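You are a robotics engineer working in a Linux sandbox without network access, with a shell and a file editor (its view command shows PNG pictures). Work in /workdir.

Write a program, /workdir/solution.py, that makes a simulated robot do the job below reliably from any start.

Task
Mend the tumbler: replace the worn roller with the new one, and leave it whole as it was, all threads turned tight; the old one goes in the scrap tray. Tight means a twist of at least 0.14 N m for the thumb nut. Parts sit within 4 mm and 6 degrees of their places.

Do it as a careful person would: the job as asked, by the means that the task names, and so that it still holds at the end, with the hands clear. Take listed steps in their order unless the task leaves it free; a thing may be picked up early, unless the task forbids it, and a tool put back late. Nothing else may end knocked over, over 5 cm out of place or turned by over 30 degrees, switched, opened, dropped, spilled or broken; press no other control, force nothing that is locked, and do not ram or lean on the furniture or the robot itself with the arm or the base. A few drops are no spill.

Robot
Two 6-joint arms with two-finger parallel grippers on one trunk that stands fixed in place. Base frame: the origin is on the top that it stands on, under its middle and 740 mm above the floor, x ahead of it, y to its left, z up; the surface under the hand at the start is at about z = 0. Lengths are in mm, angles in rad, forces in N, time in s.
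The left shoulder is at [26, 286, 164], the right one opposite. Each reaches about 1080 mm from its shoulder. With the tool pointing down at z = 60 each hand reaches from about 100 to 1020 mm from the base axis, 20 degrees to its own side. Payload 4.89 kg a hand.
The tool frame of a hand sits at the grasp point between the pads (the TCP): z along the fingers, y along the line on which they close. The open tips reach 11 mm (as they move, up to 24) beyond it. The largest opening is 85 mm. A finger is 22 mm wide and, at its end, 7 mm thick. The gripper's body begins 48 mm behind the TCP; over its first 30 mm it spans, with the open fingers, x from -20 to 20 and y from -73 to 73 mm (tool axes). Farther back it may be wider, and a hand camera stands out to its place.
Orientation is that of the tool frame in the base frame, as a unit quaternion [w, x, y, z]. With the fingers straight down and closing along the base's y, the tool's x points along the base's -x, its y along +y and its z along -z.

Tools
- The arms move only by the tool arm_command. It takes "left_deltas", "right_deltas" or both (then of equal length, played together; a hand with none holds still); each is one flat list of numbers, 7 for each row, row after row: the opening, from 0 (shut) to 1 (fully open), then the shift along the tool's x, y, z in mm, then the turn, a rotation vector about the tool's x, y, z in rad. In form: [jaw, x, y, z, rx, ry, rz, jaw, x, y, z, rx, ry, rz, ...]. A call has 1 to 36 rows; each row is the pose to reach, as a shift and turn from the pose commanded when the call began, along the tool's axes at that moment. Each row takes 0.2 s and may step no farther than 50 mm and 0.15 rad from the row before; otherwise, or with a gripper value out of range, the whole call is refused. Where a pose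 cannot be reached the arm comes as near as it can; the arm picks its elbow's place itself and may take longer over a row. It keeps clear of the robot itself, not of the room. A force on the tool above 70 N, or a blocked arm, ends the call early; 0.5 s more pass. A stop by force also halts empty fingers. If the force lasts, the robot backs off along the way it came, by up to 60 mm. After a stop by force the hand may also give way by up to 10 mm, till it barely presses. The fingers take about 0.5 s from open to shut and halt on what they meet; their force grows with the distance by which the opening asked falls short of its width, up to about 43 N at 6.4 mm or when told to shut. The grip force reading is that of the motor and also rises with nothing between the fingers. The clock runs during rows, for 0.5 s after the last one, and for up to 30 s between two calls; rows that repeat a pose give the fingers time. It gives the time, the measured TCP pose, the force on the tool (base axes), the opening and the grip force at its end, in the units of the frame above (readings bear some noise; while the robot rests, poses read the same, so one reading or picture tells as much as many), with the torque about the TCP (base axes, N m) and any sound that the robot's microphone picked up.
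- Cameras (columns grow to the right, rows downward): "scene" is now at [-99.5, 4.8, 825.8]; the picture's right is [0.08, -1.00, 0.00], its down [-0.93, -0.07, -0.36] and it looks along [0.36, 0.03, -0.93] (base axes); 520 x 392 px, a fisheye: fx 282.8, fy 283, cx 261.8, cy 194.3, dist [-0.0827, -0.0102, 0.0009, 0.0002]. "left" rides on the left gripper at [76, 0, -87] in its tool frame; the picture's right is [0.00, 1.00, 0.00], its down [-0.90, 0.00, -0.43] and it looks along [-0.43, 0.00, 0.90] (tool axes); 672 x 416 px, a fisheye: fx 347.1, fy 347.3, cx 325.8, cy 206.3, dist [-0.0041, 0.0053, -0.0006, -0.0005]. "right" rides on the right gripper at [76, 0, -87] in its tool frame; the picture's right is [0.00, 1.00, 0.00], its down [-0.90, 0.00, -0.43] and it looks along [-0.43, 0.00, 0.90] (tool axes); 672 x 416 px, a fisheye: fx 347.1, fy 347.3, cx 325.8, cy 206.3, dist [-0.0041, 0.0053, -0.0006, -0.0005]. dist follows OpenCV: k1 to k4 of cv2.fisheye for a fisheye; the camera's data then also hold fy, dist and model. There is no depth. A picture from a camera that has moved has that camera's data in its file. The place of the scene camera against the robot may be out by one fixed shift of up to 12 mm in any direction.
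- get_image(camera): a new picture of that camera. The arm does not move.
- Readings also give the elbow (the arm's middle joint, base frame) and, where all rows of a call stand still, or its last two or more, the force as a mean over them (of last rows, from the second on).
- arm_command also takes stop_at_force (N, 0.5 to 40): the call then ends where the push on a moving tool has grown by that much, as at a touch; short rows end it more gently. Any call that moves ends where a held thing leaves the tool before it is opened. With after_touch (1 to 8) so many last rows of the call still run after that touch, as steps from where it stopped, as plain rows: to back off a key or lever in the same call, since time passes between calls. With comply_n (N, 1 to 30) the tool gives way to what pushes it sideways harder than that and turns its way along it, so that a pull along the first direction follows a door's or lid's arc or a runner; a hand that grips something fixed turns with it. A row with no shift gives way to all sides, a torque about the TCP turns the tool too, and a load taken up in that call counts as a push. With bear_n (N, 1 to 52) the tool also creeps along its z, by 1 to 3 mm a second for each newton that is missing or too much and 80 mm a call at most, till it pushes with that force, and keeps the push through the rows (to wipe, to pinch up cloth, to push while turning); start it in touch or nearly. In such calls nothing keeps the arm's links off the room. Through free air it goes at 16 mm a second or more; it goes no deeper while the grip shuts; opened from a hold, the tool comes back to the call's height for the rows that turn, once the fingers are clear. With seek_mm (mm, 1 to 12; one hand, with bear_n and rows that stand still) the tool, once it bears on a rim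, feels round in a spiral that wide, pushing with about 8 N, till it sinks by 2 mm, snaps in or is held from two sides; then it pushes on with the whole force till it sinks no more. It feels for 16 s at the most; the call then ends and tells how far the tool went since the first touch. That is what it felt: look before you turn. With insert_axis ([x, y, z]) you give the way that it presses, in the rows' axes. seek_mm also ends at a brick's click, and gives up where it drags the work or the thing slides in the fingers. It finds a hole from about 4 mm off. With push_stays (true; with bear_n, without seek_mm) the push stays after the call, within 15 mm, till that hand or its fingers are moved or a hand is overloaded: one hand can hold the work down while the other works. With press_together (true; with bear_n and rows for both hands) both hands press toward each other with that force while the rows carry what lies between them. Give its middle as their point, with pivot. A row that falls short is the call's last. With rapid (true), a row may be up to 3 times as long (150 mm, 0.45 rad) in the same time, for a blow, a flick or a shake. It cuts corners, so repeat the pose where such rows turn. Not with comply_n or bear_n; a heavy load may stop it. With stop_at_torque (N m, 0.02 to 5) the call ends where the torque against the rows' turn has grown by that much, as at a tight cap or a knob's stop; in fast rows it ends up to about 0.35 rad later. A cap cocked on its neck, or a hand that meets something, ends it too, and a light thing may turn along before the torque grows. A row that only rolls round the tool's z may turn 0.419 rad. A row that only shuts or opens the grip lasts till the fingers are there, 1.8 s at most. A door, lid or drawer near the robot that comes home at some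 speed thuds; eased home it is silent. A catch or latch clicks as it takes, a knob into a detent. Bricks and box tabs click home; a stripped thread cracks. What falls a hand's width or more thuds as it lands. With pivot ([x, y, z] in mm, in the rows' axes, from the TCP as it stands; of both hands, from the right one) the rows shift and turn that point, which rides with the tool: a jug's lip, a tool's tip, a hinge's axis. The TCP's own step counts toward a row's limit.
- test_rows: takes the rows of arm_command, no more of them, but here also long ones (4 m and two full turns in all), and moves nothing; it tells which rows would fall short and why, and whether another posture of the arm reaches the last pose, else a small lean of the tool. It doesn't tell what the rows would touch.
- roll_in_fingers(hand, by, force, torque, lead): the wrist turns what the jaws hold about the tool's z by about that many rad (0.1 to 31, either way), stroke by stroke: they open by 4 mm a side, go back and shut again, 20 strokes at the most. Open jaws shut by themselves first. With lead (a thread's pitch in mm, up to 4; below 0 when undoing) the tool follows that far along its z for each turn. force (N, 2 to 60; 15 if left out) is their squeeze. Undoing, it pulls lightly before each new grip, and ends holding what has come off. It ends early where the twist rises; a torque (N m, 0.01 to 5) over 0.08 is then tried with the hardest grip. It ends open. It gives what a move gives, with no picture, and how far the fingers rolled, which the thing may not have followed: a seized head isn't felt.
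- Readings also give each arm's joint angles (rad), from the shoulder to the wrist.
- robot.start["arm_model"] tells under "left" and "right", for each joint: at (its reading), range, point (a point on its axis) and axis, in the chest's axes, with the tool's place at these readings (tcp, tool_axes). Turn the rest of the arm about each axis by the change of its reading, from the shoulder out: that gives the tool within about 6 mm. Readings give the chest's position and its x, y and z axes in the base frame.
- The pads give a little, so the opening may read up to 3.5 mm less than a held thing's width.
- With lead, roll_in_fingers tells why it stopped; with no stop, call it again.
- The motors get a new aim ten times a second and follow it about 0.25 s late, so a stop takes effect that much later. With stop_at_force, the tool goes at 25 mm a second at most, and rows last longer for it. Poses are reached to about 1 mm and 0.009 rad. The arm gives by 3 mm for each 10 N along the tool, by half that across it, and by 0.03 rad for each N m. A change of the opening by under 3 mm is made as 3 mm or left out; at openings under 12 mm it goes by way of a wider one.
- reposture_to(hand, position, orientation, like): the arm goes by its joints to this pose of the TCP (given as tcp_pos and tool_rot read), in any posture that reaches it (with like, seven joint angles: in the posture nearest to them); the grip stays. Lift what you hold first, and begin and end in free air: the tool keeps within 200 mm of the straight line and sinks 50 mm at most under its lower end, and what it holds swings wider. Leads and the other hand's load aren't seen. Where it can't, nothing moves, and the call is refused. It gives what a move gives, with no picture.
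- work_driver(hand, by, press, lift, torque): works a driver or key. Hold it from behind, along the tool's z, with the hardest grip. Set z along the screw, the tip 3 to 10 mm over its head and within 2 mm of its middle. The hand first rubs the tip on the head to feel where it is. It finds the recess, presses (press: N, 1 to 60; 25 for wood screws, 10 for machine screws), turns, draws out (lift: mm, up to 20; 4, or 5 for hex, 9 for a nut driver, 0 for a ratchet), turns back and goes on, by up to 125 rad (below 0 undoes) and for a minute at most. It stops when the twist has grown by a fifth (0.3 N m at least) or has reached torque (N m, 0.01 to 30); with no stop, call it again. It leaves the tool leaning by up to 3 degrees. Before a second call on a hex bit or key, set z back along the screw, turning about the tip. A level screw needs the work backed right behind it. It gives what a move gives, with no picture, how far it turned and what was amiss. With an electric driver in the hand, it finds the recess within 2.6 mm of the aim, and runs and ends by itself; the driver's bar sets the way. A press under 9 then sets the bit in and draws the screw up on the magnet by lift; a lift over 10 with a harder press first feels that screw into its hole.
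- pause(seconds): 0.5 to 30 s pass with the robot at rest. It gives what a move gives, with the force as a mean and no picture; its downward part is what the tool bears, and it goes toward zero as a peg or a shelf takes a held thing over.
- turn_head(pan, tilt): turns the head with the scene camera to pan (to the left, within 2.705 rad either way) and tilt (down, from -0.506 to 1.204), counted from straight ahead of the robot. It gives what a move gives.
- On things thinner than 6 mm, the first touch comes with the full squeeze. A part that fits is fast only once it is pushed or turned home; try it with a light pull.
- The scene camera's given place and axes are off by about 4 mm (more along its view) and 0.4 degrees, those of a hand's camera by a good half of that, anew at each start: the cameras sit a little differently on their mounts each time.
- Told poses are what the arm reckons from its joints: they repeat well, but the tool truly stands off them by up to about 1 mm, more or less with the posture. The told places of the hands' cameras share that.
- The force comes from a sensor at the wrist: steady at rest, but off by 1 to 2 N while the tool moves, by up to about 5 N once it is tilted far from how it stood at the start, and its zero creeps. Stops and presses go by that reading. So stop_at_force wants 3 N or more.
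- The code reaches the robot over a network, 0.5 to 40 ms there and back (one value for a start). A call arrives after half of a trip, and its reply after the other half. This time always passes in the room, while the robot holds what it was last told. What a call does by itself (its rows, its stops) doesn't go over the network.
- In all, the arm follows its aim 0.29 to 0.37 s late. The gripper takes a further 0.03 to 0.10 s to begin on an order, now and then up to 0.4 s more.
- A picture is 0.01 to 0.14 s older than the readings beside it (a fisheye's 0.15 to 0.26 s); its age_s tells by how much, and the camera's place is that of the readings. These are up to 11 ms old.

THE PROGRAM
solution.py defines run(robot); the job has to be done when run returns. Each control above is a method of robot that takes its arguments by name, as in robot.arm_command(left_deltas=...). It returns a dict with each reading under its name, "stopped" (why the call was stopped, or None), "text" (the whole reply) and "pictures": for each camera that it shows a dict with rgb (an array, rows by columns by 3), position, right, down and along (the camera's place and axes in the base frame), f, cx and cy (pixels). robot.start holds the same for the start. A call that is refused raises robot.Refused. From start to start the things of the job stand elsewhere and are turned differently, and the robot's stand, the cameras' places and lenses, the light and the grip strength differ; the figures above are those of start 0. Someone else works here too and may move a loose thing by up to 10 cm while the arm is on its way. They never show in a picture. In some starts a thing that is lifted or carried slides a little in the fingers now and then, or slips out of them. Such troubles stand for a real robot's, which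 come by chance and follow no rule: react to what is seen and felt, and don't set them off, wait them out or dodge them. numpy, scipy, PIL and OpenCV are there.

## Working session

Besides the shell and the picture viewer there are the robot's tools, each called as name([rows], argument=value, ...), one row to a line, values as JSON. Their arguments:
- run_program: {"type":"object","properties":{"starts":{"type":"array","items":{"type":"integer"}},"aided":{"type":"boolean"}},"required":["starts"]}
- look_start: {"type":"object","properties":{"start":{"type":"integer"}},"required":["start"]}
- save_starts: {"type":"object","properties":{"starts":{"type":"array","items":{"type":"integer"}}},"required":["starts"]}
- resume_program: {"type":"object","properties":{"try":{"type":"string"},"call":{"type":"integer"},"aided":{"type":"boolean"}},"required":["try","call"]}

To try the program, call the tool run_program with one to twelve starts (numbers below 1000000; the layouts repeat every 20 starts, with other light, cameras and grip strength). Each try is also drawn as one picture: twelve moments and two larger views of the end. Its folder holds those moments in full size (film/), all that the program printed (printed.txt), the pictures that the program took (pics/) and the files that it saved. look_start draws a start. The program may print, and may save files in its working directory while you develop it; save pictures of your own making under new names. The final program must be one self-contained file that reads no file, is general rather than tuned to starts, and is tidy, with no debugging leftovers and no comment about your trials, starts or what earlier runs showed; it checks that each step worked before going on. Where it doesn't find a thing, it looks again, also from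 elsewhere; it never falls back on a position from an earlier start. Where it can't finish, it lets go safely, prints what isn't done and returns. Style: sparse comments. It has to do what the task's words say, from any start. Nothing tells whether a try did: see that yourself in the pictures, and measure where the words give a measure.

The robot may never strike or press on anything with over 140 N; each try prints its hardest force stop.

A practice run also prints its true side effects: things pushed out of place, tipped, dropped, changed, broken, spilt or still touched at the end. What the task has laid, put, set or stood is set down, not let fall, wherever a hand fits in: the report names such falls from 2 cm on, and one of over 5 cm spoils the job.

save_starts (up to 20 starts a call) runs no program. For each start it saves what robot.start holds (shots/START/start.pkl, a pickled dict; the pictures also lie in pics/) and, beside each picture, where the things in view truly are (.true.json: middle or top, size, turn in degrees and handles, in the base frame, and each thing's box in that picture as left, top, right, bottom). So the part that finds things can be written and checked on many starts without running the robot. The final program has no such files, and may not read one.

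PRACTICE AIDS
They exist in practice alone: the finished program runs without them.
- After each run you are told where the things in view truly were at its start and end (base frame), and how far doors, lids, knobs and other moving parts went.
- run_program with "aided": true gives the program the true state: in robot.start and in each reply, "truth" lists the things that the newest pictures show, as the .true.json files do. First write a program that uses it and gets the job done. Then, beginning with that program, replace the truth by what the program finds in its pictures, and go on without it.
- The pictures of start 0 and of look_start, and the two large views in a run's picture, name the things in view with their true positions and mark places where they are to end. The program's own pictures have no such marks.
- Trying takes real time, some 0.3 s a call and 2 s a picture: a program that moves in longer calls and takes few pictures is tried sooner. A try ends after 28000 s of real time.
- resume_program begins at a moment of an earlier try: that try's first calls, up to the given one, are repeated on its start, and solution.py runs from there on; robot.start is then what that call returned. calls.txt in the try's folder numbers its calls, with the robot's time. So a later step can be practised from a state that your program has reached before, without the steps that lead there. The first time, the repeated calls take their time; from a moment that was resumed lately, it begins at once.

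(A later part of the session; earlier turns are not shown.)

```bash
cd /workdir/dev; sed -n 1,420p job.py
```

```text
# ---------------------------------------------------------------- arms

class Setback(Exception):
    """A step went wrong, but may be tried again."""


class GiveUp(Exception):
    pass


RISE = np.eye(6)[2]
GAPE = 11
TIP_FROM, TIP_TO = -0.5, 0.8
Grasp = namedtuple('Grasp', 'shift turn roll pitch width tips')


def stance(p, yaw, roll=0.0, pitch=0.0):
    """A hand pose with the fingers down; at yaw 0 the camera is on the robot's side, and pitch lifts it."""
    return np.array([*p, yaw, roll, pitch], float)


def tool_pose(hand):
    return pose(hand[:3], rot(hand[3] * UP) @ rot(hand[4] * X) @ rot((np.pi + hand[5]) * Y))


def raised(hand, height):
    """The pose drawn back along the fingers to at least a height."""
    axis = tool_pose(hand)[:3, 2]
    return hand + stance(axis / axis[2] * max(0, height - hand[2]), 0)


def opening(grasp):
    return min(grasp.width + GAPE, 85)


def alike(a, b):
    a, b = tool_pose(a), tool_pose(b)
    return np.linalg.norm((a - b)[:2, 3]) < 10 and abs(a[:, 1] @ b[:, 1]) > 0.92 and a[:, 2] @ b[:, 2] > 0.98


class Arm:
    NEAREST = 252  # of a low wrist to the arm's base
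    WRIST = 270  # behind the TCP

    def __init__(self, robot, name):
        self.robot, self.name, self.side = robot, name, 1 if name == 'left' else -1
        self.base = np.array([60, 420 * self.side, 0])
        self.home = stance([420, 400 * self.side, 330], 0)
        self.mount = self.load = self.grasp = None
        self.read(robot.start)
        self.jaw, self.aim = min(self.gap, 85), self.measured()

    def read(self, reply):
        w, x, y, z = reply[self.name + '_tool_rot']
        self.T = pose(reply[self.name + '_tcp_pos'], Rotation.from_quat([x, y, z, w]).as_matrix())
        self.gap, self.clock = reply[self.name + '_finger_gap'], reply['t']
        return reply

    def heading(self, p):
        """The yaw at which the wrist is in the middle of its range."""
        d = p[:2] - self.base[:2]
        return bearing(d) + self.side * np.arcsin(min(1, 134 / np.hypot(*d)))

    def stance(self, p, yaw, roll=0.0, pitch=0.0):
        middle = self.heading(p)
        return stance(p, middle + wrap(yaw - middle), roll, pitch)

    def measured(self):
        return self.stance(self.T[:3, 3], *Rotation.from_matrix(self.T[:3, :3] @ rot(np.pi * Y)).as_euler('ZXY'))

    def lean(self, p, yaw):
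        """The roll and pitch that keep the wrist off the shoulder."""
        out = (p - self.base) * LEVEL
        along, across, _ = unit(out) @ rot(yaw * UP) * max(0, self.NEAREST + 12 - np.linalg.norm(out)) / self.WRIST
        return -np.arcsin(across), np.arcsin(along)

    def strain(self, points, R):
        """How far the wrist comes too near the shoulder, or leans out over the back of the bench."""
        wrist = points - self.WRIST * R[:, 2]
        return (np.maximum(0, self.NEAREST - np.linalg.norm((wrist - self.base) * LEVEL, axis=-1))
                + np.maximum(0, wrist[..., 0] - np.maximum(points[..., 0] + 30, 400)))

    def path(self, targets, step, turn):
        points = [self.aim]
        for target in targets:
            way = target - points[-1]
            n = int(max(np.linalg.norm(way[:3]) / step, np.linalg.norm(way[3:]) / turn)) + 1
            points += list(points[-1] + np.outer(np.arange(1, n + 1) / n, way))
        return points[1:]

    def rows(self, points):
        numbers = []
        for point in points:
            step = np.linalg.inv(self.T) @ tool_pose(point)
            numbers += [self.jaw / 85, *step[:3, 3], *Rotation.from_matrix(step[:3, :3]).as_rotvec()]
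        return {self.name + '_deltas': [float(v) for v in numbers]}

    def go(self, *targets, step=30, turn=0.12, **options):
        """Pass through the targets and settle; returns whether a force ended the move."""
        points = self.path(targets, step, turn) + [targets[-1]] * 2
        for k in range(0, len(points), 36):
            reply = self.read(self.robot.arm_command(**self.rows(points[k:k + 36]), **options))
            short = 'out of reach' in reply['text']
            self.aim = self.measured() if reply['stopped'] or short or 'bear_n' in options else points[k:k + 36][-1]
            if self.load and ('left the tool' in str(reply['stopped']) or self.gap < 0.8 * self.grasp.width - 1):
                self.load.attach(None, lost=True)
                self.load = None
                raise Setback('it slipped out of the fingers')
            if short:
                raise Setback('the arm fell short')
            if reply['stopped']:
                return True
        return False

    def feel(self, target, step=5, force=5):
        return self.go(target, step=step, stop_at_force=force)

    def grip(self, jaw):
        jaw = min(jaw, 85)
        if abs(jaw - self.jaw) > 1:
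            self.read(self.robot.arm_command(**{self.name + '_deltas': [float(jaw) / 85] + [0.0] * 6}))
            self.jaw = jaw

    def roll(self, way, **options):
        """Turn a nut along its 1 mm thread until it stops or comes off; returns which."""
        for _ in range(6):
            reply = self.read(self.robot.roll_in_fingers(hand=self.name, by=31 * way, force=40, lead=way, **options))
            self.aim, self.jaw = self.measured(), min(self.gap, 85)
            if reply['stopped']:
                break
        return reply['stopped'] or ''

    def route(self, start, target, height):
        """Up to a height and across, keeping off the shoulder."""
        a, b = raised(start, height), raised(target, height)
        way = (b - a)[:2]
        middle = a + (b - a) * np.clip((self.base[:2] - a[:2]) @ way / (way @ way + 1e-9), 0, 1)
        out = middle[:2] - self.base[:2]
        if np.linalg.norm(out) > self.NEAREST or min(np.linalg.norm(middle - a), np.linalg.norm(middle - b)) < 20:
            return [a, b]
        middle[:2] = self.base[:2] + unit(out) * (self.NEAREST + 10)
        return [a, middle, b]

    def reaches(self, targets):
        return 'every row is in reach' in self.robot.test_rows(**self.rows(self.path(targets, 400, 1.5)))['text']

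    def hang(self):
        """How far the fingers or their load reach below the TCP."""
        return max(25, self.T[2, 3] - hull(self.load.solids())[:, 2].min()) if self.load else 25

    def level(self):
        """The pitch at which the load is upright, where it is nearly so."""
        x, _, z = self.load.local[:3, 2] * -np.sign(self.load.local[2, 2])
        return np.arctan2(x, -z) if z < -0.75 else self.grasp.pitch

    def carrying(self, p, yaw, pitch):
        """The hand pose that brings the load's middle to a point."""
        offset = apply(tool_pose(stance(np.zeros(3), yaw, 0, pitch)), self.load.local[:3, 3])
        return self.stance(p - offset, yaw, 0, pitch)

    def look(self):
        picture = self.robot.get_image(camera=self.name)['pictures'][self.name]
        return View(picture, np.eye(4) if self.mount is None else self.mount, placed(gripper_model(self.gap), self.T))


# ---------------------------------------------------------------- the job

TWIST = 0.22
THREAD = 6.9
FALLEN = 0.81  # how clearly a part that has fallen over shows, against an upright one
BLOCKED = 100
TIME_LIMIT = 3600


class Job:
    def __init__(self, robot):
        self.robot, self.left, self.right = robot, Arm(robot, 'left'), Arm(robot, 'right')
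        self.arms = [self.right, self.left]
        self.tumbler = Thing('tumbler', TUMBLER)
        self.tray, self.scrap = Thing('parts tray', PARTS_TRAY), Thing('scrap tray', SCRAP_TRAY)
        self.barrel = Thing('barrel', BARREL, pose([0, 0, 100.5]), (50, -51))
        self.nuts = [Thing('thumb nut', NUT, pose([x, 0, 97]), spot)
                     for x, spot in ((STUD_X, (78, 53)), (-STUD_X, (75, 12)))]
        self.keepers = [Thing('keeper', KEEPER, pose([x, 0, 83], rot(QUARTER * UP)), spot)
                        for x, spot in ((STUD_X, (-35, 56)), (-STUD_X, (-35, 6)))]
        self.worn = Thing('worn roller', WORN_ROLLER, pose([0, -ROLLER_Y, 70]))
        self.new = Thing('new roller', NEW_ROLLER, self.worn.seat, (0, -10))
        self.fixtures = [self.tumbler, self.tray, self.scrap]
        self.parts = [self.barrel, *self.nuts, *self.keepers, self.worn, self.new]
        for part in self.parts[:-1]:
            part.parent, part.local, part.lost = self.tumbler, part.seat, False
        self.failed, self.amiss, self.slack_nuts, self.inspected = [], set(), set(), False

    @property
    def things(self):
        return [t for t in self.fixtures + self.parts if not t.lost and not getattr(t.parent, 'lost', False)]

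    def standing(self, *but):
        """The solids of all that no hand holds."""
        return [s for t in self.things if t not in but and t.parent not in self.arms for s in t.solids()]

    # Moving about

    def height(self, arm):
        """The TCP's height at which fingers and load pass over everything."""
        return max([103] + [hull([s])[:, 2].max() for s in self.standing()]) + arm.hang() + 14

    def travel(self, arm, target):
        """Go to a pose, or as far over it as it takes to keep clear."""
        if target is not arm.home:
            self.make_room(arm)
        way = arm.route(arm.aim, target, self.height(arm))
        if arm.load and arm.load.kind in (NUT, KEEPER):
            way = next((detour for detour in self.detours(way[0], way[-1]) if arm.reaches(detour)), way)
        if arm.go(*way, step=35 if arm.load else 48, turn=0.3, rapid=True):
            raise Setback('the hand met something on its way')

    def detours(self, a, b):
        """Ways over the tumbler's end and round it: a small part that fell into it would be hard to get out."""
        if self.tumbler.under(a[:3]) == self.tumbler.under(b[:3]):
            return []
        if self.tumbler.under(b[:3]):
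            return [way[::-1] for way in self.detours(b, a)]
        end, ways = 120 * np.sign(apply(np.linalg.inv(self.tumbler.T), a[:3])[0]), []
        for side in (-80, 80):
            stops = [a[:3]]
            for corner in apply(self.tumbler.T, [[end, 0, a[2]], [end, side, a[2]], [-end, side, a[2]]]):
                if any(self.tumbler.under(p, 12) for p in np.linspace(stops[-1], b[:3], 30)):
                    stops.append(corner)
            stops = np.array(stops + [b[:3]])
            gone = np.r_[0, np.linalg.norm(np.diff(stops, axis=0), axis=1).cumsum()]
            way = np.c_[stops, a[3:] + np.outer(gone / gone[-1], (b - a)[3:])]
            ways.append((gone[-1] + abs(stops[:, 0] - 280).max(), list(way)))
        return [way for _, way in sorted(ways, key=first)]

    def make_room(self, busy=None):
        for arm in self.arms:
            if arm is not busy and np.linalg.norm(arm.aim - arm.home) > 1:
                self.travel(arm, arm.home)

    def reaches(self, arm, *targets):
        if any(abs(target[3] - arm.heading(target)) > 2.9 for target in targets):
            return False
        self.make_room(arm)
        legs = zip([arm.aim, *targets], targets)
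        return arm.reaches([hand for a, b in legs for hand in arm.route(a, b, self.height(arm)) + [b]])

    # Finding things

    def floor(self, p):
        """The height of what lies under a point."""
        heights = zip(self.fixtures, (DECK_Z, TRAY_FLOOR, TRAY_FLOOR))
        return next((height for fixture, height in heights if fixture.under(p)), 0)

    def plausible(self, view, thing, T):
        """Whether the view could show a thing here; a small one off the fixtures must have the mat round it."""
        eye, p, angles = view.T[:3, 3], T[:3, 3], np.linspace(0, 2 * np.pi, 30)
        ring = np.c_[np.cos(angles) * (thing.kind.model[0].half[0] + 14), np.sin(angles) * 26, 0 * angles]
        points = np.r_[[p], ring @ rot(bearing(T[:3, 0]) * UP).T + p * LEVEL]
        scene = [s for t in self.things if thing not in (t, t.parent) for s in t.solids()] + view.blockers
        pixels, depths = view.project(points), cast(scene, eye, unit(points - eye)).min(0)
        free = (depths > np.linalg.norm(points - eye, axis=1)) & view.shows(pixels)
        if not free[0] or self.floor(p) or thing.kind not in (NUT, KEEPER):
            return free[0]
        mat = sample(view.likeness('mat'), pixels[None])[0] > 0.25
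        return (mat & free).sum() > max(10, 0.75 * free.sum())

    def candidates(self, view, thing, centre, radius):
        model = thing.kind.model + [s for t in self.parts if t.parent is thing for s in placed(t.kind.model, t.local)]
        yaws, found = np.arange(0, thing.kind.turn, np.pi / 30), []
        areas = [(0 if thing in self.fixtures else 2, centre, radius)]
        if thing in self.parts and not self.tumbler.lost and self.tumbler.under(centre, radius):
            areas += [(level, self.tumbler.p, 105) for level in (DECK_Z, 80)]
        for level, *area in areas:
            for rest, tilt in thing.kind.rests:
                lying = pose((level + rest) * UP, tilt)
                poses = (T @ lying for T in islice(search(view, placed(model, lying), *area, yaws), 12))
                poses = (T for T in poses if thing is self.tumbler or self.tumbler.under(T[:3, 3]) == (level > 2))
                found += islice((T for T in poses if self.plausible(view, thing, T)), 2)
        return found

    def measure(self, view, thing, T):
        """Fit a loose thing from a guess, lying flat if it nearly does; returns its support and pose."""
        thing.T, thing.lost = T, False
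        if thing in self.fixtures:
            thing.T = pose(thing.p * LEVEL, rot(thing.yaw * UP))
            return fit([view], {thing: slack(8, 8, 0.5, 0.03, 0.03, 5)}, self.things, 8)[0], thing.T
        support, T = fit([view], {thing: slack(5, 5, 3, 6, 6, 8)}, self.things, 5)[0], thing.T
        for rest, tilt in thing.kind.rests if thing not in (self.new, self.worn) else []:
            R, p = T[:3, :3], T[:3, 3]
            lean, drop, ray = R @ tilt.T @ UP, p[2] - rest - self.floor(p), p - view.T[:3, 3]
            if lean[2] > 0.93 and abs(drop) < 8:
                thing.T = pose(p - ray * drop / ray[2], rot(np.cross(lean, UP)) @ R)
                support, = fit([view], {thing: slack(3, 3, 0.1, 0.1, 0.1, 3)}, self.things, 3)
                return support / (1 if tilt is UPRIGHT else FALLEN), thing.T
        return support, T

    def sight(self, view, thing, centre=None):
        """Measure a thing where it was last seen or else wherever it has got to; returns the support, if any."""
        if thing.parent is self.tumbler:
            return self.sight(view, self.tumbler) and self.measure_seated(view, thing)
        before, lost = thing.local, thing.lost
        centre = thing.p if centre is None else centre
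        support, T = (0, None) if lost else self.measure(view, thing, before)
        if support < thing.kind.sure:
            guesses = self.candidates(view, thing, centre, 220 if lost else 130)
            if thing.kind.turn > np.pi:
                guesses += [guess @ pose(R=rot(np.pi * UP)) for guess in guesses]
            rivals = [self.measure(view, thing, guess) for guess in guesses]
            rival = max((r for r in rivals if self.plausible(view, thing, r[1])), key=first, default=(0, None))
            if rival[0] > 1.15 * support:
                support, T = rival
        if support < 0.66 * thing.kind.sure:
            thing.local, thing.lost = before, lost
            return 0
        flip = thing.kind.turn == np.pi and T[2, 2] > 0.7 and T[:3, 0] @ before[:3, 0] < 0
        thing.T = T @ pose(R=rot(flip * np.pi * UP))
        return support

    def measure_seated(self, view, part):
        give = {'barrel': slack(5, 0.5, 1, 0.2, 0.5, 0.5), 'thumb nut': slack(0.3, 0.3, 4, 1, 1, 1),
                'keeper': slack(0.4, 0.4, 2, 0.5, 1, 3)}.get(part.name, slack(2, 0.3, 1, 0.1, 0.5, 0.3))
        return self.refine(view, part, give, 4)

    def refine(self, view, part, give, span):
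        before = part.local
        support, = fit([view], {part: give}, self.things, span)
        if support > 0.55 * part.kind.sure:
            return support
        part.local = before
        return 0

    def views(self, arm, spot):
        """Pictures from where the hand is, if it points near a spot, and then from over it with the wrist turned."""
        if np.linalg.norm(apply(np.linalg.inv(arm.T), spot)[:2]) < 60:
            yield arm.look()
        for turn in (0, 2, -2):
            hand = stance(spot * LEVEL + 190 * UP, arm.heading(spot) + turn)
            if self.reaches(arm, hand):
                self.travel(arm, hand)
                yield arm.look()

    def find(self, arm, thing):
        """Look for a thing at its last place and then all over the table, till it is clearly seen."""
        if not thing.lost and any(self.sight(view, thing) for view in self.views(arm, thing.p)):
            return
        thing.attach(None, lost=True)
        spots, sightings = grid([170, 340], [-300, -100, 100, 300], [0]).reshape(-1, 3), []
        for spot in [thing.p] + sorted(spots, key=lambda p: np.linalg.norm(p - thing.p)):
            for view in self.views(arm, spot):
                sightings.append((self.sight(view, thing, spot), thing.T))
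                thing.lost = True
                if sightings[-1][0] > thing.kind.sure:
                    break
            support, T = max(sightings, key=first, default=(0, None))
            if support > 0.85 * thing.kind.sure:
                break
        if not support:
            raise GiveUp(f'the {thing.name} is nowhere to be seen')
        thing.T, thing.lost = T, False

    def survey(self):
        """Take hints from the head's camera where to look for things."""
        for arm in self.arms:
            arm.go(raised(arm.aim, arm.home[2]), arm.home, step=45)
        self.robot.turn_head(pan=0, tilt=1.2)
        shoulders = [s for arm in self.arms for s in placed([post('hand', 150, (-1, 200))], pose(arm.base))]
        view = View(self.robot.get_image(camera='scene')['pictures']['scene'], blockers=shoulders)
        for thing in self.fixtures + [self.new]:
            thing.local = next(iter(self.candidates(view, thing, thing.p, 380)), thing.local)

    def calibrate(self, arm):
        """Find how the hand's camera really sits, from views of the tumbler with the wrist turned."""
        self.travel(arm, stance(self.tumbler.p + 240 * UP, arm.heading(self.tumbler.p) - 2))
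        views = [arm.look()]
        if not self.sight(views[0], self.tumbler):
            self.find(arm, self.tumbler)
            raise Setback('it stood elsewhere')
        spot = self.tumbler.p * LEVEL
        for yaw in arm.heading(spot) + np.array([-2, 0, 2]):
            self.travel(arm, stance(spot + 168 * UP + 15 * rot(yaw * UP) @ X, yaw))
            views.append(arm.look())
        self.tumbler.T = pose(spot, rot(self.tumbler.yaw * UP))
        fit(views, {self.tumbler: slack(10, 10, 0.1, 0.03, 0.03, 5)}, self.things, 9, calibrate=True)
        gives = {self.tumbler: slack(2, 2, 0.1, 0.03, 0.03, 1), self.barrel: slack(5, 0.5, 1, 0.3, 0.3, 0.5),
                 self.worn: slack(2, 0.3, 0.3, 0.05, 0.05, 0.2),
                 **{keeper: slack(0.5, 0.5, 0.3, 0.1, 0.1, 2) for keeper in self.keepers}}
        if fit(views, gives, self.things, 3, calibrate=True)[0] < 0.42:
            self.tumbler.lost = True
            raise Setback('the views do not agree')
        arm.mount = views[0].mount

    # Taking things

    def grasps(self, arm, part):
        """Ways to grip a part. One that has fallen over is held so that tilting the hand tips it up again."""
        kind = part.kind
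        if part.upright:
            turns = np.arange(kind.ways) * 2 * np.pi / kind.ways
            ways = [(shift, turn, 0, False) for shift in kind.shifts for turn in turns if not (shift and part.parent)]
        else:
            ways = [(0, k * QUARTER, 0, kind is NUT and k % 2) for k in range(4)]
            if kind is KEEPER and self.tray.under(part.p):
                ways += [(0, turn, TIP_FROM, True) for turn in (QUARTER, -QUARTER)
                         if rot((part.yaw + turn) * UP) @ X @ part.T[:3, 2] < 0.5]
        body = hull(part.solids()[:1])
        for shift, turn, tilt, tips in ways:
            along, across, _ = rot((part.yaw + turn) * UP).T
            roll, pitch = (0, tilt) if tilt or part.parent else arm.lean(part.p + shift * along, part.yaw + turn)
            yield Grasp(shift, turn, roll, pitch, np.ptp(body @ across), tips)

    def hand_on(self, arm, part, grasp):
        spot = apply(part.T, grasp.shift * rot(grasp.turn * UP) @ X)
        hand = arm.stance(spot, part.yaw + grasp.turn, grasp.roll, grasp.pitch)
        hand[:3] -= (tip_reach(grasp.width) - (part.kind.bite if part.upright else 5)) * tool_pose(hand)[:3, 2]
        fingers = hull(placed(gripper_model(grasp.width) + gripper_model(opening(grasp)), tool_pose(hand)))
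        return raised(hand, hand[2] + self.floor(part.p) + 0.5 - fingers[:, 2].min())
```

```bash
cd /workdir/dev; sed -n '421,$p' job.py; cat dbg.py
```

```text
    def options(self, part, *ignored):
        """Costs, arms and grasps, best first; one that has no room or has failed before counts as blocked."""
        solids, options = self.standing(part, *ignored), []
        points = hull(solids)
        for rank, arm in enumerate(self.arms[::-1] if part in (self.new, self.worn) else self.arms):
            for grasp in self.grasps(arm, part):
                hand = self.hand_on(arm, part, grasp)
                tool = tool_pose(hand + 3 * RISE)
                gripper = placed(gripper_model(opening(grasp)), tool)
                room = min(clearance(solids, hull(gripper)), clearance(gripper, points))
                blocks = sum(alike(hand, old) for old in self.failed) + (room < -1)
                blocks += arm.strain(tool[:3, 3], tool[:3, :3]) > 5
                cost = max(0, 2 - room) + 0.3 * abs(wrap(hand[3])) + 0.05 * abs(grasp.shift)
                cost += 8 * rank + 10 * abs(grasp.roll) + 5 * abs(grasp.pitch) - 7 * grasp.tips
                options.append((cost + BLOCKED * blocks, arm, grasp))
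        return sorted(options, key=first)

    def free(self, part, *ignored):
        return self.options(part, *ignored)[0][0] < BLOCKED / 2

    def choose(self, part, onward):
        """The best arm and grasp that reach the part and, if it is to go `onward`, its seat."""
        seat = self.tumbler.T @ part.seat
        for _, arm, grasp in self.options(part):
            stops = [self.hand_on(arm, part, grasp)]
            if onward and part.upright and part.kind is not NUT:
                stops.append(arm.stance(seat[:3, 3] + 15 * UP, bearing(seat[:3, 0]) + grasp.turn, 0, grasp.pitch))
            if self.reaches(arm, *stops):
                return arm, grasp
        raise GiveUp(f'no hand reaches the {part.name}')

    def approach(self, part, onward=False):
        """Lower the open fingers around a part; returns the arm."""
        for _ in range(3):
            (arm, grasp), planned = self.choose(part, onward), part.T
            self.travel(arm, self.hand_on(arm, part, grasp))
            self.find(arm, part)
            if abs((part.T - planned) * [30, 30, 30, 1]).max() < 10:
                break
        else:
            raise Setback('it does not keep still')
        hand, arm.grasp = self.hand_on(arm, part, grasp), grasp
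        arm.grip(opening(grasp))
        self.travel(arm, hand)
        self.failed.append(hand)
        if arm.feel(raised(hand, hand[2] + 5)):
            raise Setback('the fingers met something')
        if part.parent is None:
            seen = part.T
            support, T = self.measure(arm.look(), part, seen)
            part.T = T if support > 0.8 * part.kind.sure and np.linalg.norm((T - seen)[:3, 3]) < 6 else seen
            hand = self.hand_on(arm, part, grasp)
            arm.go(raised(hand, arm.aim[2]))
        if arm.feel(hand, step=1.5, force=4):
            arm.go(arm.aim + RISE)
        return arm

    def take(self, part, onward=False):
        arm = self.approach(part, onward)
        if part.kind is NUT and part.parent:
            self.slack_nuts.add(part)
            if 'come off' not in arm.roll(-1):
                raise Setback('it does not come off')
            part.T = pose(apply(arm.T, (tip_reach(arm.gap) - NUT.bite) * UP))
        if part.kind is NUT and part.upright:
            part.T = pose(part.p, rot(arm.aim[3] * UP))
        width = arm.grasp.width
        arm.grip(0 if width < 30 else 0.7 * width)
        if not 0.85 * width - 1 < arm.gap < width + 3.5:
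            part.lost = part.parent is None
            raise Setback('the fingers did not close on it')
        parent, start = part.parent, arm.aim
        part.attach(arm)
        arm.load = part
        R = part.local[:3, :3]
        across = R[:, abs(R[1]).argmax()]
        part.local = pose(part.local[:3, 3] * [1, 0, 1], rot(np.cross(across * np.sign(across[1]), Y)) @ R)
        if arm.feel(start + (part.kind.entry + 5) * RISE, step=3, force=12):
            arm.feel(start, step=3)
            self.release(arm, parent)
            raise Setback('it is caught')
        self.amiss.discard(part)
        return arm

    # Putting things

    def release(self, arm, parent):
        arm.load.attach(parent)
        arm.load = None
        self.withdraw(arm)

    def withdraw(self, arm):
        if arm.aim[2] < self.height(arm) - 1:
            arm.grip(max(arm.jaw, opening(arm.grasp)) if arm.grasp else arm.jaw)
            arm.go(raised(arm.aim, self.height(arm)), step=15)

    def free_spot(self, arm, tray):
        """The hand pose that lays the load in a tray, near its own spot and with room for the fingers."""
        part, pitch = arm.load, TIP_TO if arm.grasp.tips else arm.level()
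        (x, y, _), axes = tray.kind.model[0].half - 5, rot(tray.yaw * UP)
        solids, options = self.standing(tray), []
        for turn in np.arange(4) * QUARTER:
            tool = tool_pose(arm.carrying(np.zeros(3), turn, pitch))
            body = hull(placed(part.kind.model, tool @ part.local))
            height = TRAY_FLOOR - body[:, 2].min()
            points = np.r_[body, hull(placed(gripper_model(opening(arm.grasp)), tool))] + height * UP
            low = points[points[:, 2] < 2 * tray.kind.model[1].half[2] + 2]
            (x0, y0, _), (x1, y1, _) = low.min(0), low.max(0)
            if x1 - x0 > 2 * x or y1 - y0 > 2 * y:
                continue
            offsets = grid(np.linspace(-x - x0, x - x1, 25), np.linspace(-y - y0, y - y1, 37), [0]).reshape(-1, 3)
            spots = offsets @ axes.T + tray.p * LEVEL
            room = clearance(solids, spots[:, None] + points[points[:, 2] < 110][::3] @ axes.T)
            costs = np.linalg.norm(offsets[:, :2] - part.spot, axis=1) + 25 * arm.strain(spots, axes @ tool[:3, :3])
            costs += np.interp(room, [-9, 3, 8, 28], [3000, 40, 15, 0])
            for hand in self.failed:
                costs += 100 * (np.linalg.norm(spots[:, :2] - hand[:2], axis=1) < 30)
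            for k in costs.argsort()[np.arange(0, np.sqrt(len(costs)), 4).astype(int) ** 2]:
                hand = arm.carrying(spots[k] + height * UP, tray.yaw + turn, pitch)
                options.append((costs[k] + 20 * abs(wrap(hand[3])), hand))
        options.sort(key=first)
        if not (part.upright or arm.grasp.tips):
            options.sort(key=lambda option: not self.tippable(part, tool_pose(option[1]) @ part.local))
        for _, hand in options:
            if self.reaches(arm, hand):
                return hand
        raise GiveUp(f'the hand does not reach the {tray.name}')

    def tippable(self, part, T):
        ghost = Thing(part.name, part.kind)
        ghost.T = T
        cost, _, grasp = self.options(ghost)[0]
        return grasp.tips and cost < 0

    def lay(self, arm):
        part = arm.load
        tray = self.scrap if part is self.worn else self.tray
        hand, planned = self.free_spot(arm, tray), tray.T
        self.travel(arm, hand)
        self.find(arm, tray)
        if abs((tray.T - planned) * [100, 100, 100, 1]).max() > 2:
            hand = self.free_spot(arm, tray)
        self.travel(arm, hand)
        if arm.feel(hand + 10 * RISE) or not arm.feel(hand - 8 * RISE, step=1.2, force=3.5):
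            self.failed.append(hand)
            raise Setback('it does not come to rest in the tray')
        self.release(arm, None)
        part.lost = arm.grasp.tips
        self.find(arm, part)

    def seat(self, arm):
        part = arm.load
        rest = pose((part.kind is NUT) * THREAD * UP) @ part.seat

        def hand():
            goal = self.tumbler.T @ rest
            yaw = 0 if part.kind is NUT else arm.measured()[3] + bearing(goal[:3, 0]) - part.yaw
            return arm.carrying(goal[:3, 3], yaw, arm.level())

        for _ in range(4):
            planned = hand()
            self.travel(arm, planned)
            view = arm.look()
            if not self.sight(view, self.tumbler):
                self.find(arm, self.tumbler)
                continue
            if part is not self.barrel:
                self.refine(view, part, slack(1.5, 0.2, 3, 0.3, 4, 0.4), 6)
            goal = hand()
            if np.linalg.norm(goal[:2] - planned[:2]) > 8:
                continue
            arm.go(raised(goal, arm.aim[2]))
            if arm.feel(goal + (part.kind.entry + 4) * RISE):
                continue
            arm.feel(goal - 3 * RISE, step=1.2, force=4)
            for seek in ({}, {'seek_mm': 3}):
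                arm.go(arm.aim, bear_n=8, **seek)
                if arm.aim[2] < goal[2] + (1.5 if part.kind in (NUT, KEEPER) else 5):
                    arm.go(stance(arm.aim[:3], *goal[3:]))
                    self.release(arm, self.tumbler)
                    part.local = rest
                    return
            arm.feel(goal + (part.kind.entry + 5) * RISE, step=3, force=15)
        raise Setback('it does not go home')

    def check_seat(self, arm, part):
        rest = part.local
        self.amiss.add(part)
        for view in self.views(arm, part.p):
            if self.sight(view, part):
                off = np.linalg.inv(rest) @ part.local
                axis = 2 if part.kind is NUT else 0
                if np.linalg.norm(off[:3, 3]) < 2.5 and abs(off[axis, axis]) > np.cos(0.07):
                    self.amiss.discard(part)
                    return
            part.local = rest
        raise Setback('it does not sit right')

    # The steps

    def locate(self, thing):
        self.find(self.left if thing.p[1] > 0 else self.right, thing)

    def remove(self, part):
        self.lay(part.parent if part.parent in self.arms else self.take(self.hindrance(part) or part))

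    def hindrance(self, part):
        """Another loose part that leaves the fingers no room at this one."""
        if part.parent is None and not self.free(part):
            return next((other for other in self.parts if other.parent is None and self.free(part, other)), None)

    def install(self, part):
        if self.hindrance(part):
            return self.remove(part)
        arm = self.take(part, onward=True)
        if not part.upright or abs(arm.grasp.pitch) > 0.35 or (part.kind is KEEPER and arm.grasp.shift):
            return self.lay(arm)
        self.seat(arm)
        self.check_seat(arm, part)

    def tighten(self, nut):
        arm = self.approach(nut)
        if nut.parent is None:
            return
        self.amiss.add(nut)
        tight = 'rose to the torque' in arm.roll(1, torque=TWIST)
        self.withdraw(arm)
        nut.local = nut.seat
        self.check_seat(arm, nut)
        if not tight:
            raise Setback('it is not tight')
        self.slack_nuts.discard(nut)

    def inspect(self, part):
        self.locate(self.scrap)
        self.locate(part)
        self.inspected = True

    def steps_left(self):
        """What is still to be done as things stand, in order."""
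        seated = [part for part in self.parts if part.parent is self.tumbler]
        strays = [part for part in self.parts if part.parent is None and self.tumbler.under(part.p)]
        steps = [(self.calibrate, arm) for arm in self.arms[::-1] if arm.mount is None]
        steps += [(self.remove, arm.load) for arm in self.arms if arm.load]
        steps += [(self.locate, thing) for thing in self.fixtures + self.parts if thing.lost]
        steps += [(self.remove, part) for part in seated if part in self.amiss]
        steps += [(self.remove, part) for part in strays if not seated or self.free(part)]
        if strays or self.worn in seated:
            steps += [(self.remove, part) for part in seated]
        if not self.scrap.under(self.worn.p):
            steps.append((self.remove, self.worn))
        for part in (self.new, *self.keepers[::-1], *self.nuts[::-1], self.barrel):
            if part not in seated:
                steps.append((self.install, part))
            if part in self.slack_nuts:
                steps.append((self.tighten, part))
        return steps if self.inspected else steps + [(self.inspect, self.worn)]

    def mend(self):
        self.survey()
        setbacks = 0
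        while steps := self.steps_left():
            if setbacks > 20 or max(arm.clock for arm in self.arms) > TIME_LIMIT:
                raise GiveUp('too many tries have failed')
            step, thing = steps[0]
            try:
                for arm in self.arms:
                    if not arm.load:
                        self.withdraw(arm)
                step(thing)
                self.failed = []
            except (Setback, self.robot.Refused) as trouble:
                print(f'{step.__name__} {thing.name}: {trouble}')
                self.robot.pause(seconds=2)
                setbacks += 1

    def clear_away(self):
        """Set down whatever is still held and take the hands back."""
        for arm in self.arms:
            with suppress(Setback, GiveUp, self.robot.Refused):
                if arm.load:
                    arm.feel(arm.aim - (arm.aim[2] - 15) * RISE)
                    self.release(arm, None)
                self.withdraw(arm)
                self.travel(arm, arm.home)


def run(robot):
    job = Job(robot)
    try:
        job.mend()
        print('The tumbler is mended.')
    except (GiveUp, Setback, robot.Refused) as trouble:
        print(f'Stopped: {trouble}. Not done:', ', '.join(f'{step.__name__} {t.name}' for step, t in job.steps_left()))
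    job.clear_away()


# ======== development hooks
import sys, pickle, time, traceback, random
np.set_printoptions(suppress=True, linewidth=250, precision=1)
LOG, CUR, STATE = [], {}, {}
DROP = globals().get('DROP_RATE', 0)
def _hook(cls, name, before=None, after=None):
    f = getattr(cls, name)
    def g(self, *a, **k):
        if before: before(self, *a, **k)
        r = f(self, *a, **k)
        if after: after(r, self, *a, **k)
        return r
    g.__name__ = name
    setattr(cls, name, g)
_TN = {'tumbler': 'rock tumbler base', 'barrel': 'tumbler barrel', 'keeper': 'bearing keeper', 'parts tray': 'steel parts tray'}
def _err(t):
    c = [x for x in CUR.get('truth') or [] if x['name'] == _TN.get(t.name, t.name) and 'centre' in x]
    if not c: return ''
    p = apply(t.T, [5, 0, 51] if t.name == 'tumbler' else [5, 0, 0] if 'roller' in t.name else [0, 0, 7] if t.name == 'parts tray' else [0, 0, 14] if 'tray' in t.name else [0, 0, 0])
    x = min(c, key=lambda x: np.linalg.norm(x['centre'] - p))
    dy = np.degrees(wrap(t.yaw - np.radians(x['yaw'] + 90 * (t.name in ('keeper', 'parts tray'))), t.kind.turn))
    return 'err %s %.0f tilt %.0f/%s' % (p - x['centre'], 0 if t.kind is NUT else dy, np.degrees(np.arccos(np.clip(t.T[2, 2], -1, 1))), x.get('tilt'))
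def _read(r, self, reply):
    CUR['t'] = reply['t']
    lines = [l[:150] for l in reply['text'].split('\n') if l and not l.startswith(('left_', 'right_', 'chest', 'head', 't:', 'stopped', 'truth', 'Picture', 'picture')) and 'joints allow' not in l]
    if reply.get('stopped') or (lines and not reply.get('pictures')):
        print('   %.0f %s %s f %s gap %.1f | %s %s' % (reply['t'], self.name[0], self.T[:3, 3], np.array(reply[self.name + '_ft_force']), self.gap, (reply['stopped'] or '')[:60].replace('stopped in ', '').replace('the force on the tool changed by as much as', 'F').replace(' hand)', ')'), lines or ''))
_hook(Arm, 'read', after=_read)
def _look(view, self):
    r = CUR['img']; CUR['truth'] = r.get('truth'); job = STATE['job']
    LOG.append(dict(r['pictures'][self.name], rgb=cv2.imencode('.webp', r['pictures'][self.name]['rgb'], [cv2.IMWRITE_WEBP_QUALITY, 97])[1], hand=self.name, p=self.T[:3, 3], R=self.T[:3, :3], gap=self.gap, truth=r.get('truth'), mount=view.mount, tag=CUR.get('tag'), t=CUR['t'],
                    world=[(t.local, getattr(t.parent, 'name', None), t.lost) for t in job.fixtures + job.parts]))
_hook(Arm, 'look', after=_look)
_fit = fit
def fit(views, slacks, *a, **k):
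    r = _fit(views, slacks, *a, **k); CUR.setdefault('q', []).append(round(float(r[0]), 2)); return r
def _q():
    q = CUR.pop('q', []); return q if len(q) < 6 else q[:2] + ['..', len(q), max(q)]
def _sight(r, self, view, thing, *a, **k):
    print('  %.0f #%d sight %s %s q %s %s %s' % (CUR['t'], len(LOG) - 1, thing.name, bool(r), _q(), thing.local[:3, 3], _err(thing)))
_hook(Job, 'sight', after=_sight)
_hook(Job, 'refine', after=lambda r, s, v, t, *a: t.parent in s.arms and print('  hold', t.name, _q(), t.local[:3, 3], 'pitch %.1f' % np.degrees(t.parent.level()), _err(t)))
_hook(Job, 'approach', after=lambda a, s, t, *o: print('  #%d around' % (len(LOG) - 1), t.name, a.name, _q(), 'yaw %.2f' % a.aim[3], np.array(a.grasp), _err(t)))
_hook(Job, 'hindrance', after=lambda r, s, t: r and print('  hindrance', r.name))
_hook(Job, 'take', after=lambda a, s, t, **o: print('  took', t.local[:3, 3], 'gap', a.gap))
_hook(Job, 'calibrate', after=lambda r, s, a: print('calibrated', a.name, _q(), a.mount[:3, 3], _err(s.tumbler)))
def _next(r, s):
    if r: CUR['tag'] = r[0][0].__name__ + ' ' + r[0][1].name; print('%.0f == %s' % (CUR['t'], CUR['tag']))
_hook(Job, 'steps_left', after=_next)
_hook(Job, 'release', before=lambda s, a, parent: print('  release at', (np.linalg.inv(parent.T) @ a.load.T)[:3, 3] if parent else a.load.p))
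def _go(self, *targets, **o):
    if o.get('stop_at_force') == 4 and self.load: CUR['goal'] = targets[-1] + 3 * RISE
    if o.get('rapid') and self.load and np.linalg.norm(targets[-1][:2] - self.aim[:2]) > 40 and not self.grasp.tips and self.load.upright and DROPS.get(CUR['tag'], 0) > 0 and CUR.get('skip') is not self.load and RNG.random() < DROP:
        DROPS[CUR['tag']] -= 1
        pts = self.path(targets, 35, 0.3)[:30]; k = RNG.randrange(len(pts)); pts = pts[:k + 3]
        rows = self.rows(pts); v = rows[self.name + '_deltas']
        for i in range(k, len(pts)): v[7 * i] = min(1, (self.grasp.width + 12) / 85)
        print('INJECTED drop', self.load.name, pts[k]); CUR['drops'] = CUR.get('drops', 0) + 1
        self.read(self.robot.arm_command(**rows, rapid=True)); self.aim = self.measured(); self.jaw = self.grasp.width + 12
        self.load.attach(None, lost=True); self.load = None
        raise Setback('injected drop')
def _went(r, self, *targets, **o):
    if 'goal' in CUR and self.load and 'bear_n' in o: print('  bear', 'seek' if 'seek_mm' in o else '', (self.measured() - CUR['goal']) * [1, 1, 1, 57, 57, 57])
_hook(Arm, 'go', before=_go, after=_went)
DROPS = globals().get('DROPS', {})
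_init, _run = Job.__init__, run
def _job(self, robot): STATE['job'] = self; _init(self, robot)
Job.__init__ = _job
def run(robot):
    global RNG
    RNG = random.Random(str(robot.start['left_tcp_pos']) + str(robot.start['pictures']['scene']['rgb'].sum()) + globals().get('SEED', ''))
    if 'PLAN' in globals(): DROPS.update(PLAN(RNG))
    out = sys.stdout; sys.stdout = open('out.txt', 'w', buffering=1)
    class Spy:
        def __getattr__(self, n): return getattr(robot, n)
        def get_image(self, **k):
            CUR['img'] = r = robot.get_image(**k); return r
    try:
        CUR['t'] = 0; _run(Spy())
    except Exception:
        traceback.print_exc(file=sys.stdout); print('CRASH', file=out)
    finally:
        pickle.dump(LOG, open('log.pkl', 'wb'))
        sys.stdout = out
        print(*[l[:70] for l in open('out.txt').read().split('\n') if l.startswith(('Stopped', 'The tumbler', 'remove', 'install', 'tighten', 'locate', 'calibrate '))][-6:], sep='; ')
```

```bash
cd /workdir/dev; cp job.py job_v3.py; cp vis.py vis_v3.py; cat tl.py; echo ------; cat t19.py; echo ------; cat t20.py; echo -----; cat t17.py; echo ----; cat v5.py; ls ../runs | tail -20; df -h /workdir
```

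```text
import sys,pickle,numpy as np,cv2
sys.path.insert(0,'/workdir')
import importlib.util,types
S=sys.modules['S']=types.ModuleType('S'); exec(open('/workdir/dev/vis.py').read()+open('/workdir/dev/job.py').read(),S.__dict__)
globals().update({k:v for k,v in S.__dict__.items() if not k.startswith('__')})
from mont import mont
np.set_printoptions(suppress=True,linewidth=200,precision=2)
START=pickle.load(open('/workdir/shots/0/start.pkl','rb'))
class Rob: start=START
def load(run):
    L=pickle.load(open(f'/workdir/runs/{run}/log.pkl','rb'))
    for l in L:
        if l['rgb'].ndim<3: l['rgb']=cv2.imdecode(l['rgb'],1)
    return L
def state(l):
    job=Job(Rob()); arm=getattr(job,l['hand']); arm.T=pose(l['p'],l['R']); arm.gap=l['gap']; arm.mount=l['mount']; arm.aim=arm.measured()
    for t,(local,parent,*lost) in zip(job.fixtures+job.parts,l["world"]):
        t.lost=bool(lost and lost[0]) or local is None; local=np.eye(4) if local is None else local
        t.local=local; t.parent={None:None,'tumbler':job.tumbler,'left':job.left,'right':job.right}[parent]
        if parent in('left','right'): t.parent.load=t
    return job,arm,View(l,l['mount'],placed(gripper_model(l['gap']),arm.T))
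TN={'tumbler':'rock tumbler base','barrel':'tumbler barrel','keeper':'bearing keeper','parts tray':'steel parts tray'}
def truth(l,t):
    c=[x for x in l['truth'] or [] if x['name']==TN.get(t.name,t.name) and 'centre' in x]
    return min(c,key=lambda x:np.linalg.norm(x['centre']-t.p)) if c else None
def draw(l,view,job,things,k=2,crop=None):
    im=cv2.resize(l['rgb'],None,fx=k,fy=k,interpolation=cv2.INTER_CUBIC)
    for t in things:
        p=visible_edges(view,t.solids(),[s for o in job.things if o is not t for s in o.solids()])[0]
        for q in view.project(p): cv2.circle(im,tuple(int(round(v)) for v in (q+.5)*k-.5),1,(255,0,255),-1)
    if crop is not None:
        c=(view.project(things[0].p)*k).astype(int); c=np.clip(c,crop,np.array(im.shape[1::-1])-crop)
        im=im[c[1]-crop:c[1]+crop,c[0]-crop:c[0]+crop]
    return im
------
from tl import *
import glob
S.COLOURS['ivory']=COLOURS['white']
M0=list(KEEPER.model); M1=M0[:2]+[s._replace(colour='ivory') for s in M0[2:]]
for f in sorted(glob.glob('/workdir/runs/01[57]*/log.pkl')+glob.glob('/workdir/runs/022*/log.pkl')):
    run=f.split('/')[-2]; L=load(run); nup=0
    for i,l in enumerate(L):
        if 'keeper' not in (l['tag'] or ''): continue
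        for x in l['truth'] or []:
            if x['name']!='bearing keeper' or x['centre'][2]>13 or x.get('tilt') not in (0,180): continue
            if np.linalg.norm(l['p'][:2]-x['centre'][:2])>70: continue
            if x['tilt']==0:
                nup+=1
                if nup%4!=1: continue
            job,arm,v=state(l); t=min(job.keepers,key=lambda t:np.linalg.norm(t.p-x['centre'])-1000*t.lost)
            if t.parent is not None: continue
            r=[]
            for M in (M0,M1):
                KEEPER.model=M
                for tilt in (UPRIGHT,UPSIDE_DOWN):
                    r.append(job.measure(v,t,pose(x['centre'],rot(np.radians(x['yaw']+90)*UP)@tilt))[0])
            print(run,i,x['tilt'],'z %.0f'%l['p'][2],np.round(r,2),flush=True)
------
from tl import *
cases=[]
for run,idx in (('022_start1',[56,57,59,60,64,65,66]),('022_start14',[49,57,63,64]),('022_start10',[51,54,56]),('023_start12',[43,45])):
    L=load(run)
    for i in idx:
        l=L[i]; job,arm,v=state(l); job2=state(L[i+1])[0]
        k=min(range(2),key=lambda k:np.linalg.norm((job2.keepers[k].p-l['p'])[:2])+30*job2.keepers[k].upright)
        t=job.keepers[k]; T=job2.keepers[k].T if job2.keepers[k].parent is None else t.T
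        if run=='023_start12': T=T@pose(R=UPSIDE_DOWN)
        cases.append((job,v,t,T))
S.FALLEN=1
for w,hx,d in [(6,3,-8),(7,3,-8),(8,3,-8),(8,2.5,-8),(8,3.4,-8),(8,3,-7),(8,3,-9)]:
    KEEPER.model=keeper_model()[:2]+[box('white',(x-hx,x+hx),(-w,w),(d,-2)) for x in (-22,22)]
    r=[job.measure(v,t,T)[0] for job,v,t,T in cases]; print(w,hx,d,np.round(r,2),'%.3f'%np.mean(r),flush=True)
-----
from tl import *
import re,glob,os
def err(l,t):
    x=truth(l,t); return 'err %s tilt %.0f/%s'%((t.p-x['centre']).round(1),np.degrees(np.arccos(np.clip(t.T[2,2],-1,1))),x.get('tilt')) if x else ''
for a in sys.argv[1:]:
    run,idx=a.split(':'); L=load(run)
    for i in idx.split(','):
        l=L[int(i)]; job,arm,v=state(l); ts=[t for t in job.parts if t.name in l['tag'] and t.parent is None]
        t=min(ts,key=lambda t:-500*(not t.upright)-1000*t.lost)
        q=job.sight(v,t); print(run,i,t.name,'%.2f'%q,err(l,t),flush=True)
----
from tl import *
ims=[]
for a in sys.argv[1:]:
    run,idx=a.split(':'); L=load(run)
    for i in idx.split(','):
        l=L[int(i)]; job,arm,v=state(l); ts=[t for t in job.parts if t.name in l['tag'] and t.parent is not job.tumbler] or job.parts
        ts.sort(key=lambda t:np.linalg.norm((t.p-arm.T[:3,3])[:2]))
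        im=draw(l,v,job,ts,2,330).copy(); cv2.putText(im,f'{run} #{i}',(5,25),0,.8,(255,0,0),2); ims.append(im)
while len(ims)%2: ims.append(0*ims[0])
cv2.imwrite('/tmp/m.png',np.vstack([np.hstack(ims[k:k+2]) for k in range(0,len(ims),2)])[...,::-1])
018_start47
019_start39
020_start39
021_start39
022_start0
022_start1
022_start10
022_start12
022_start14
022_start17
022_start19
022_start7
023_start0
023_start1
023_start10
023_start12
023_start14
023_start17
023_start19
023_start7
Filesystem      Size  Used Avail Use% Mounted on
/dev/vda        252G  2.6G   79G   4% /
```

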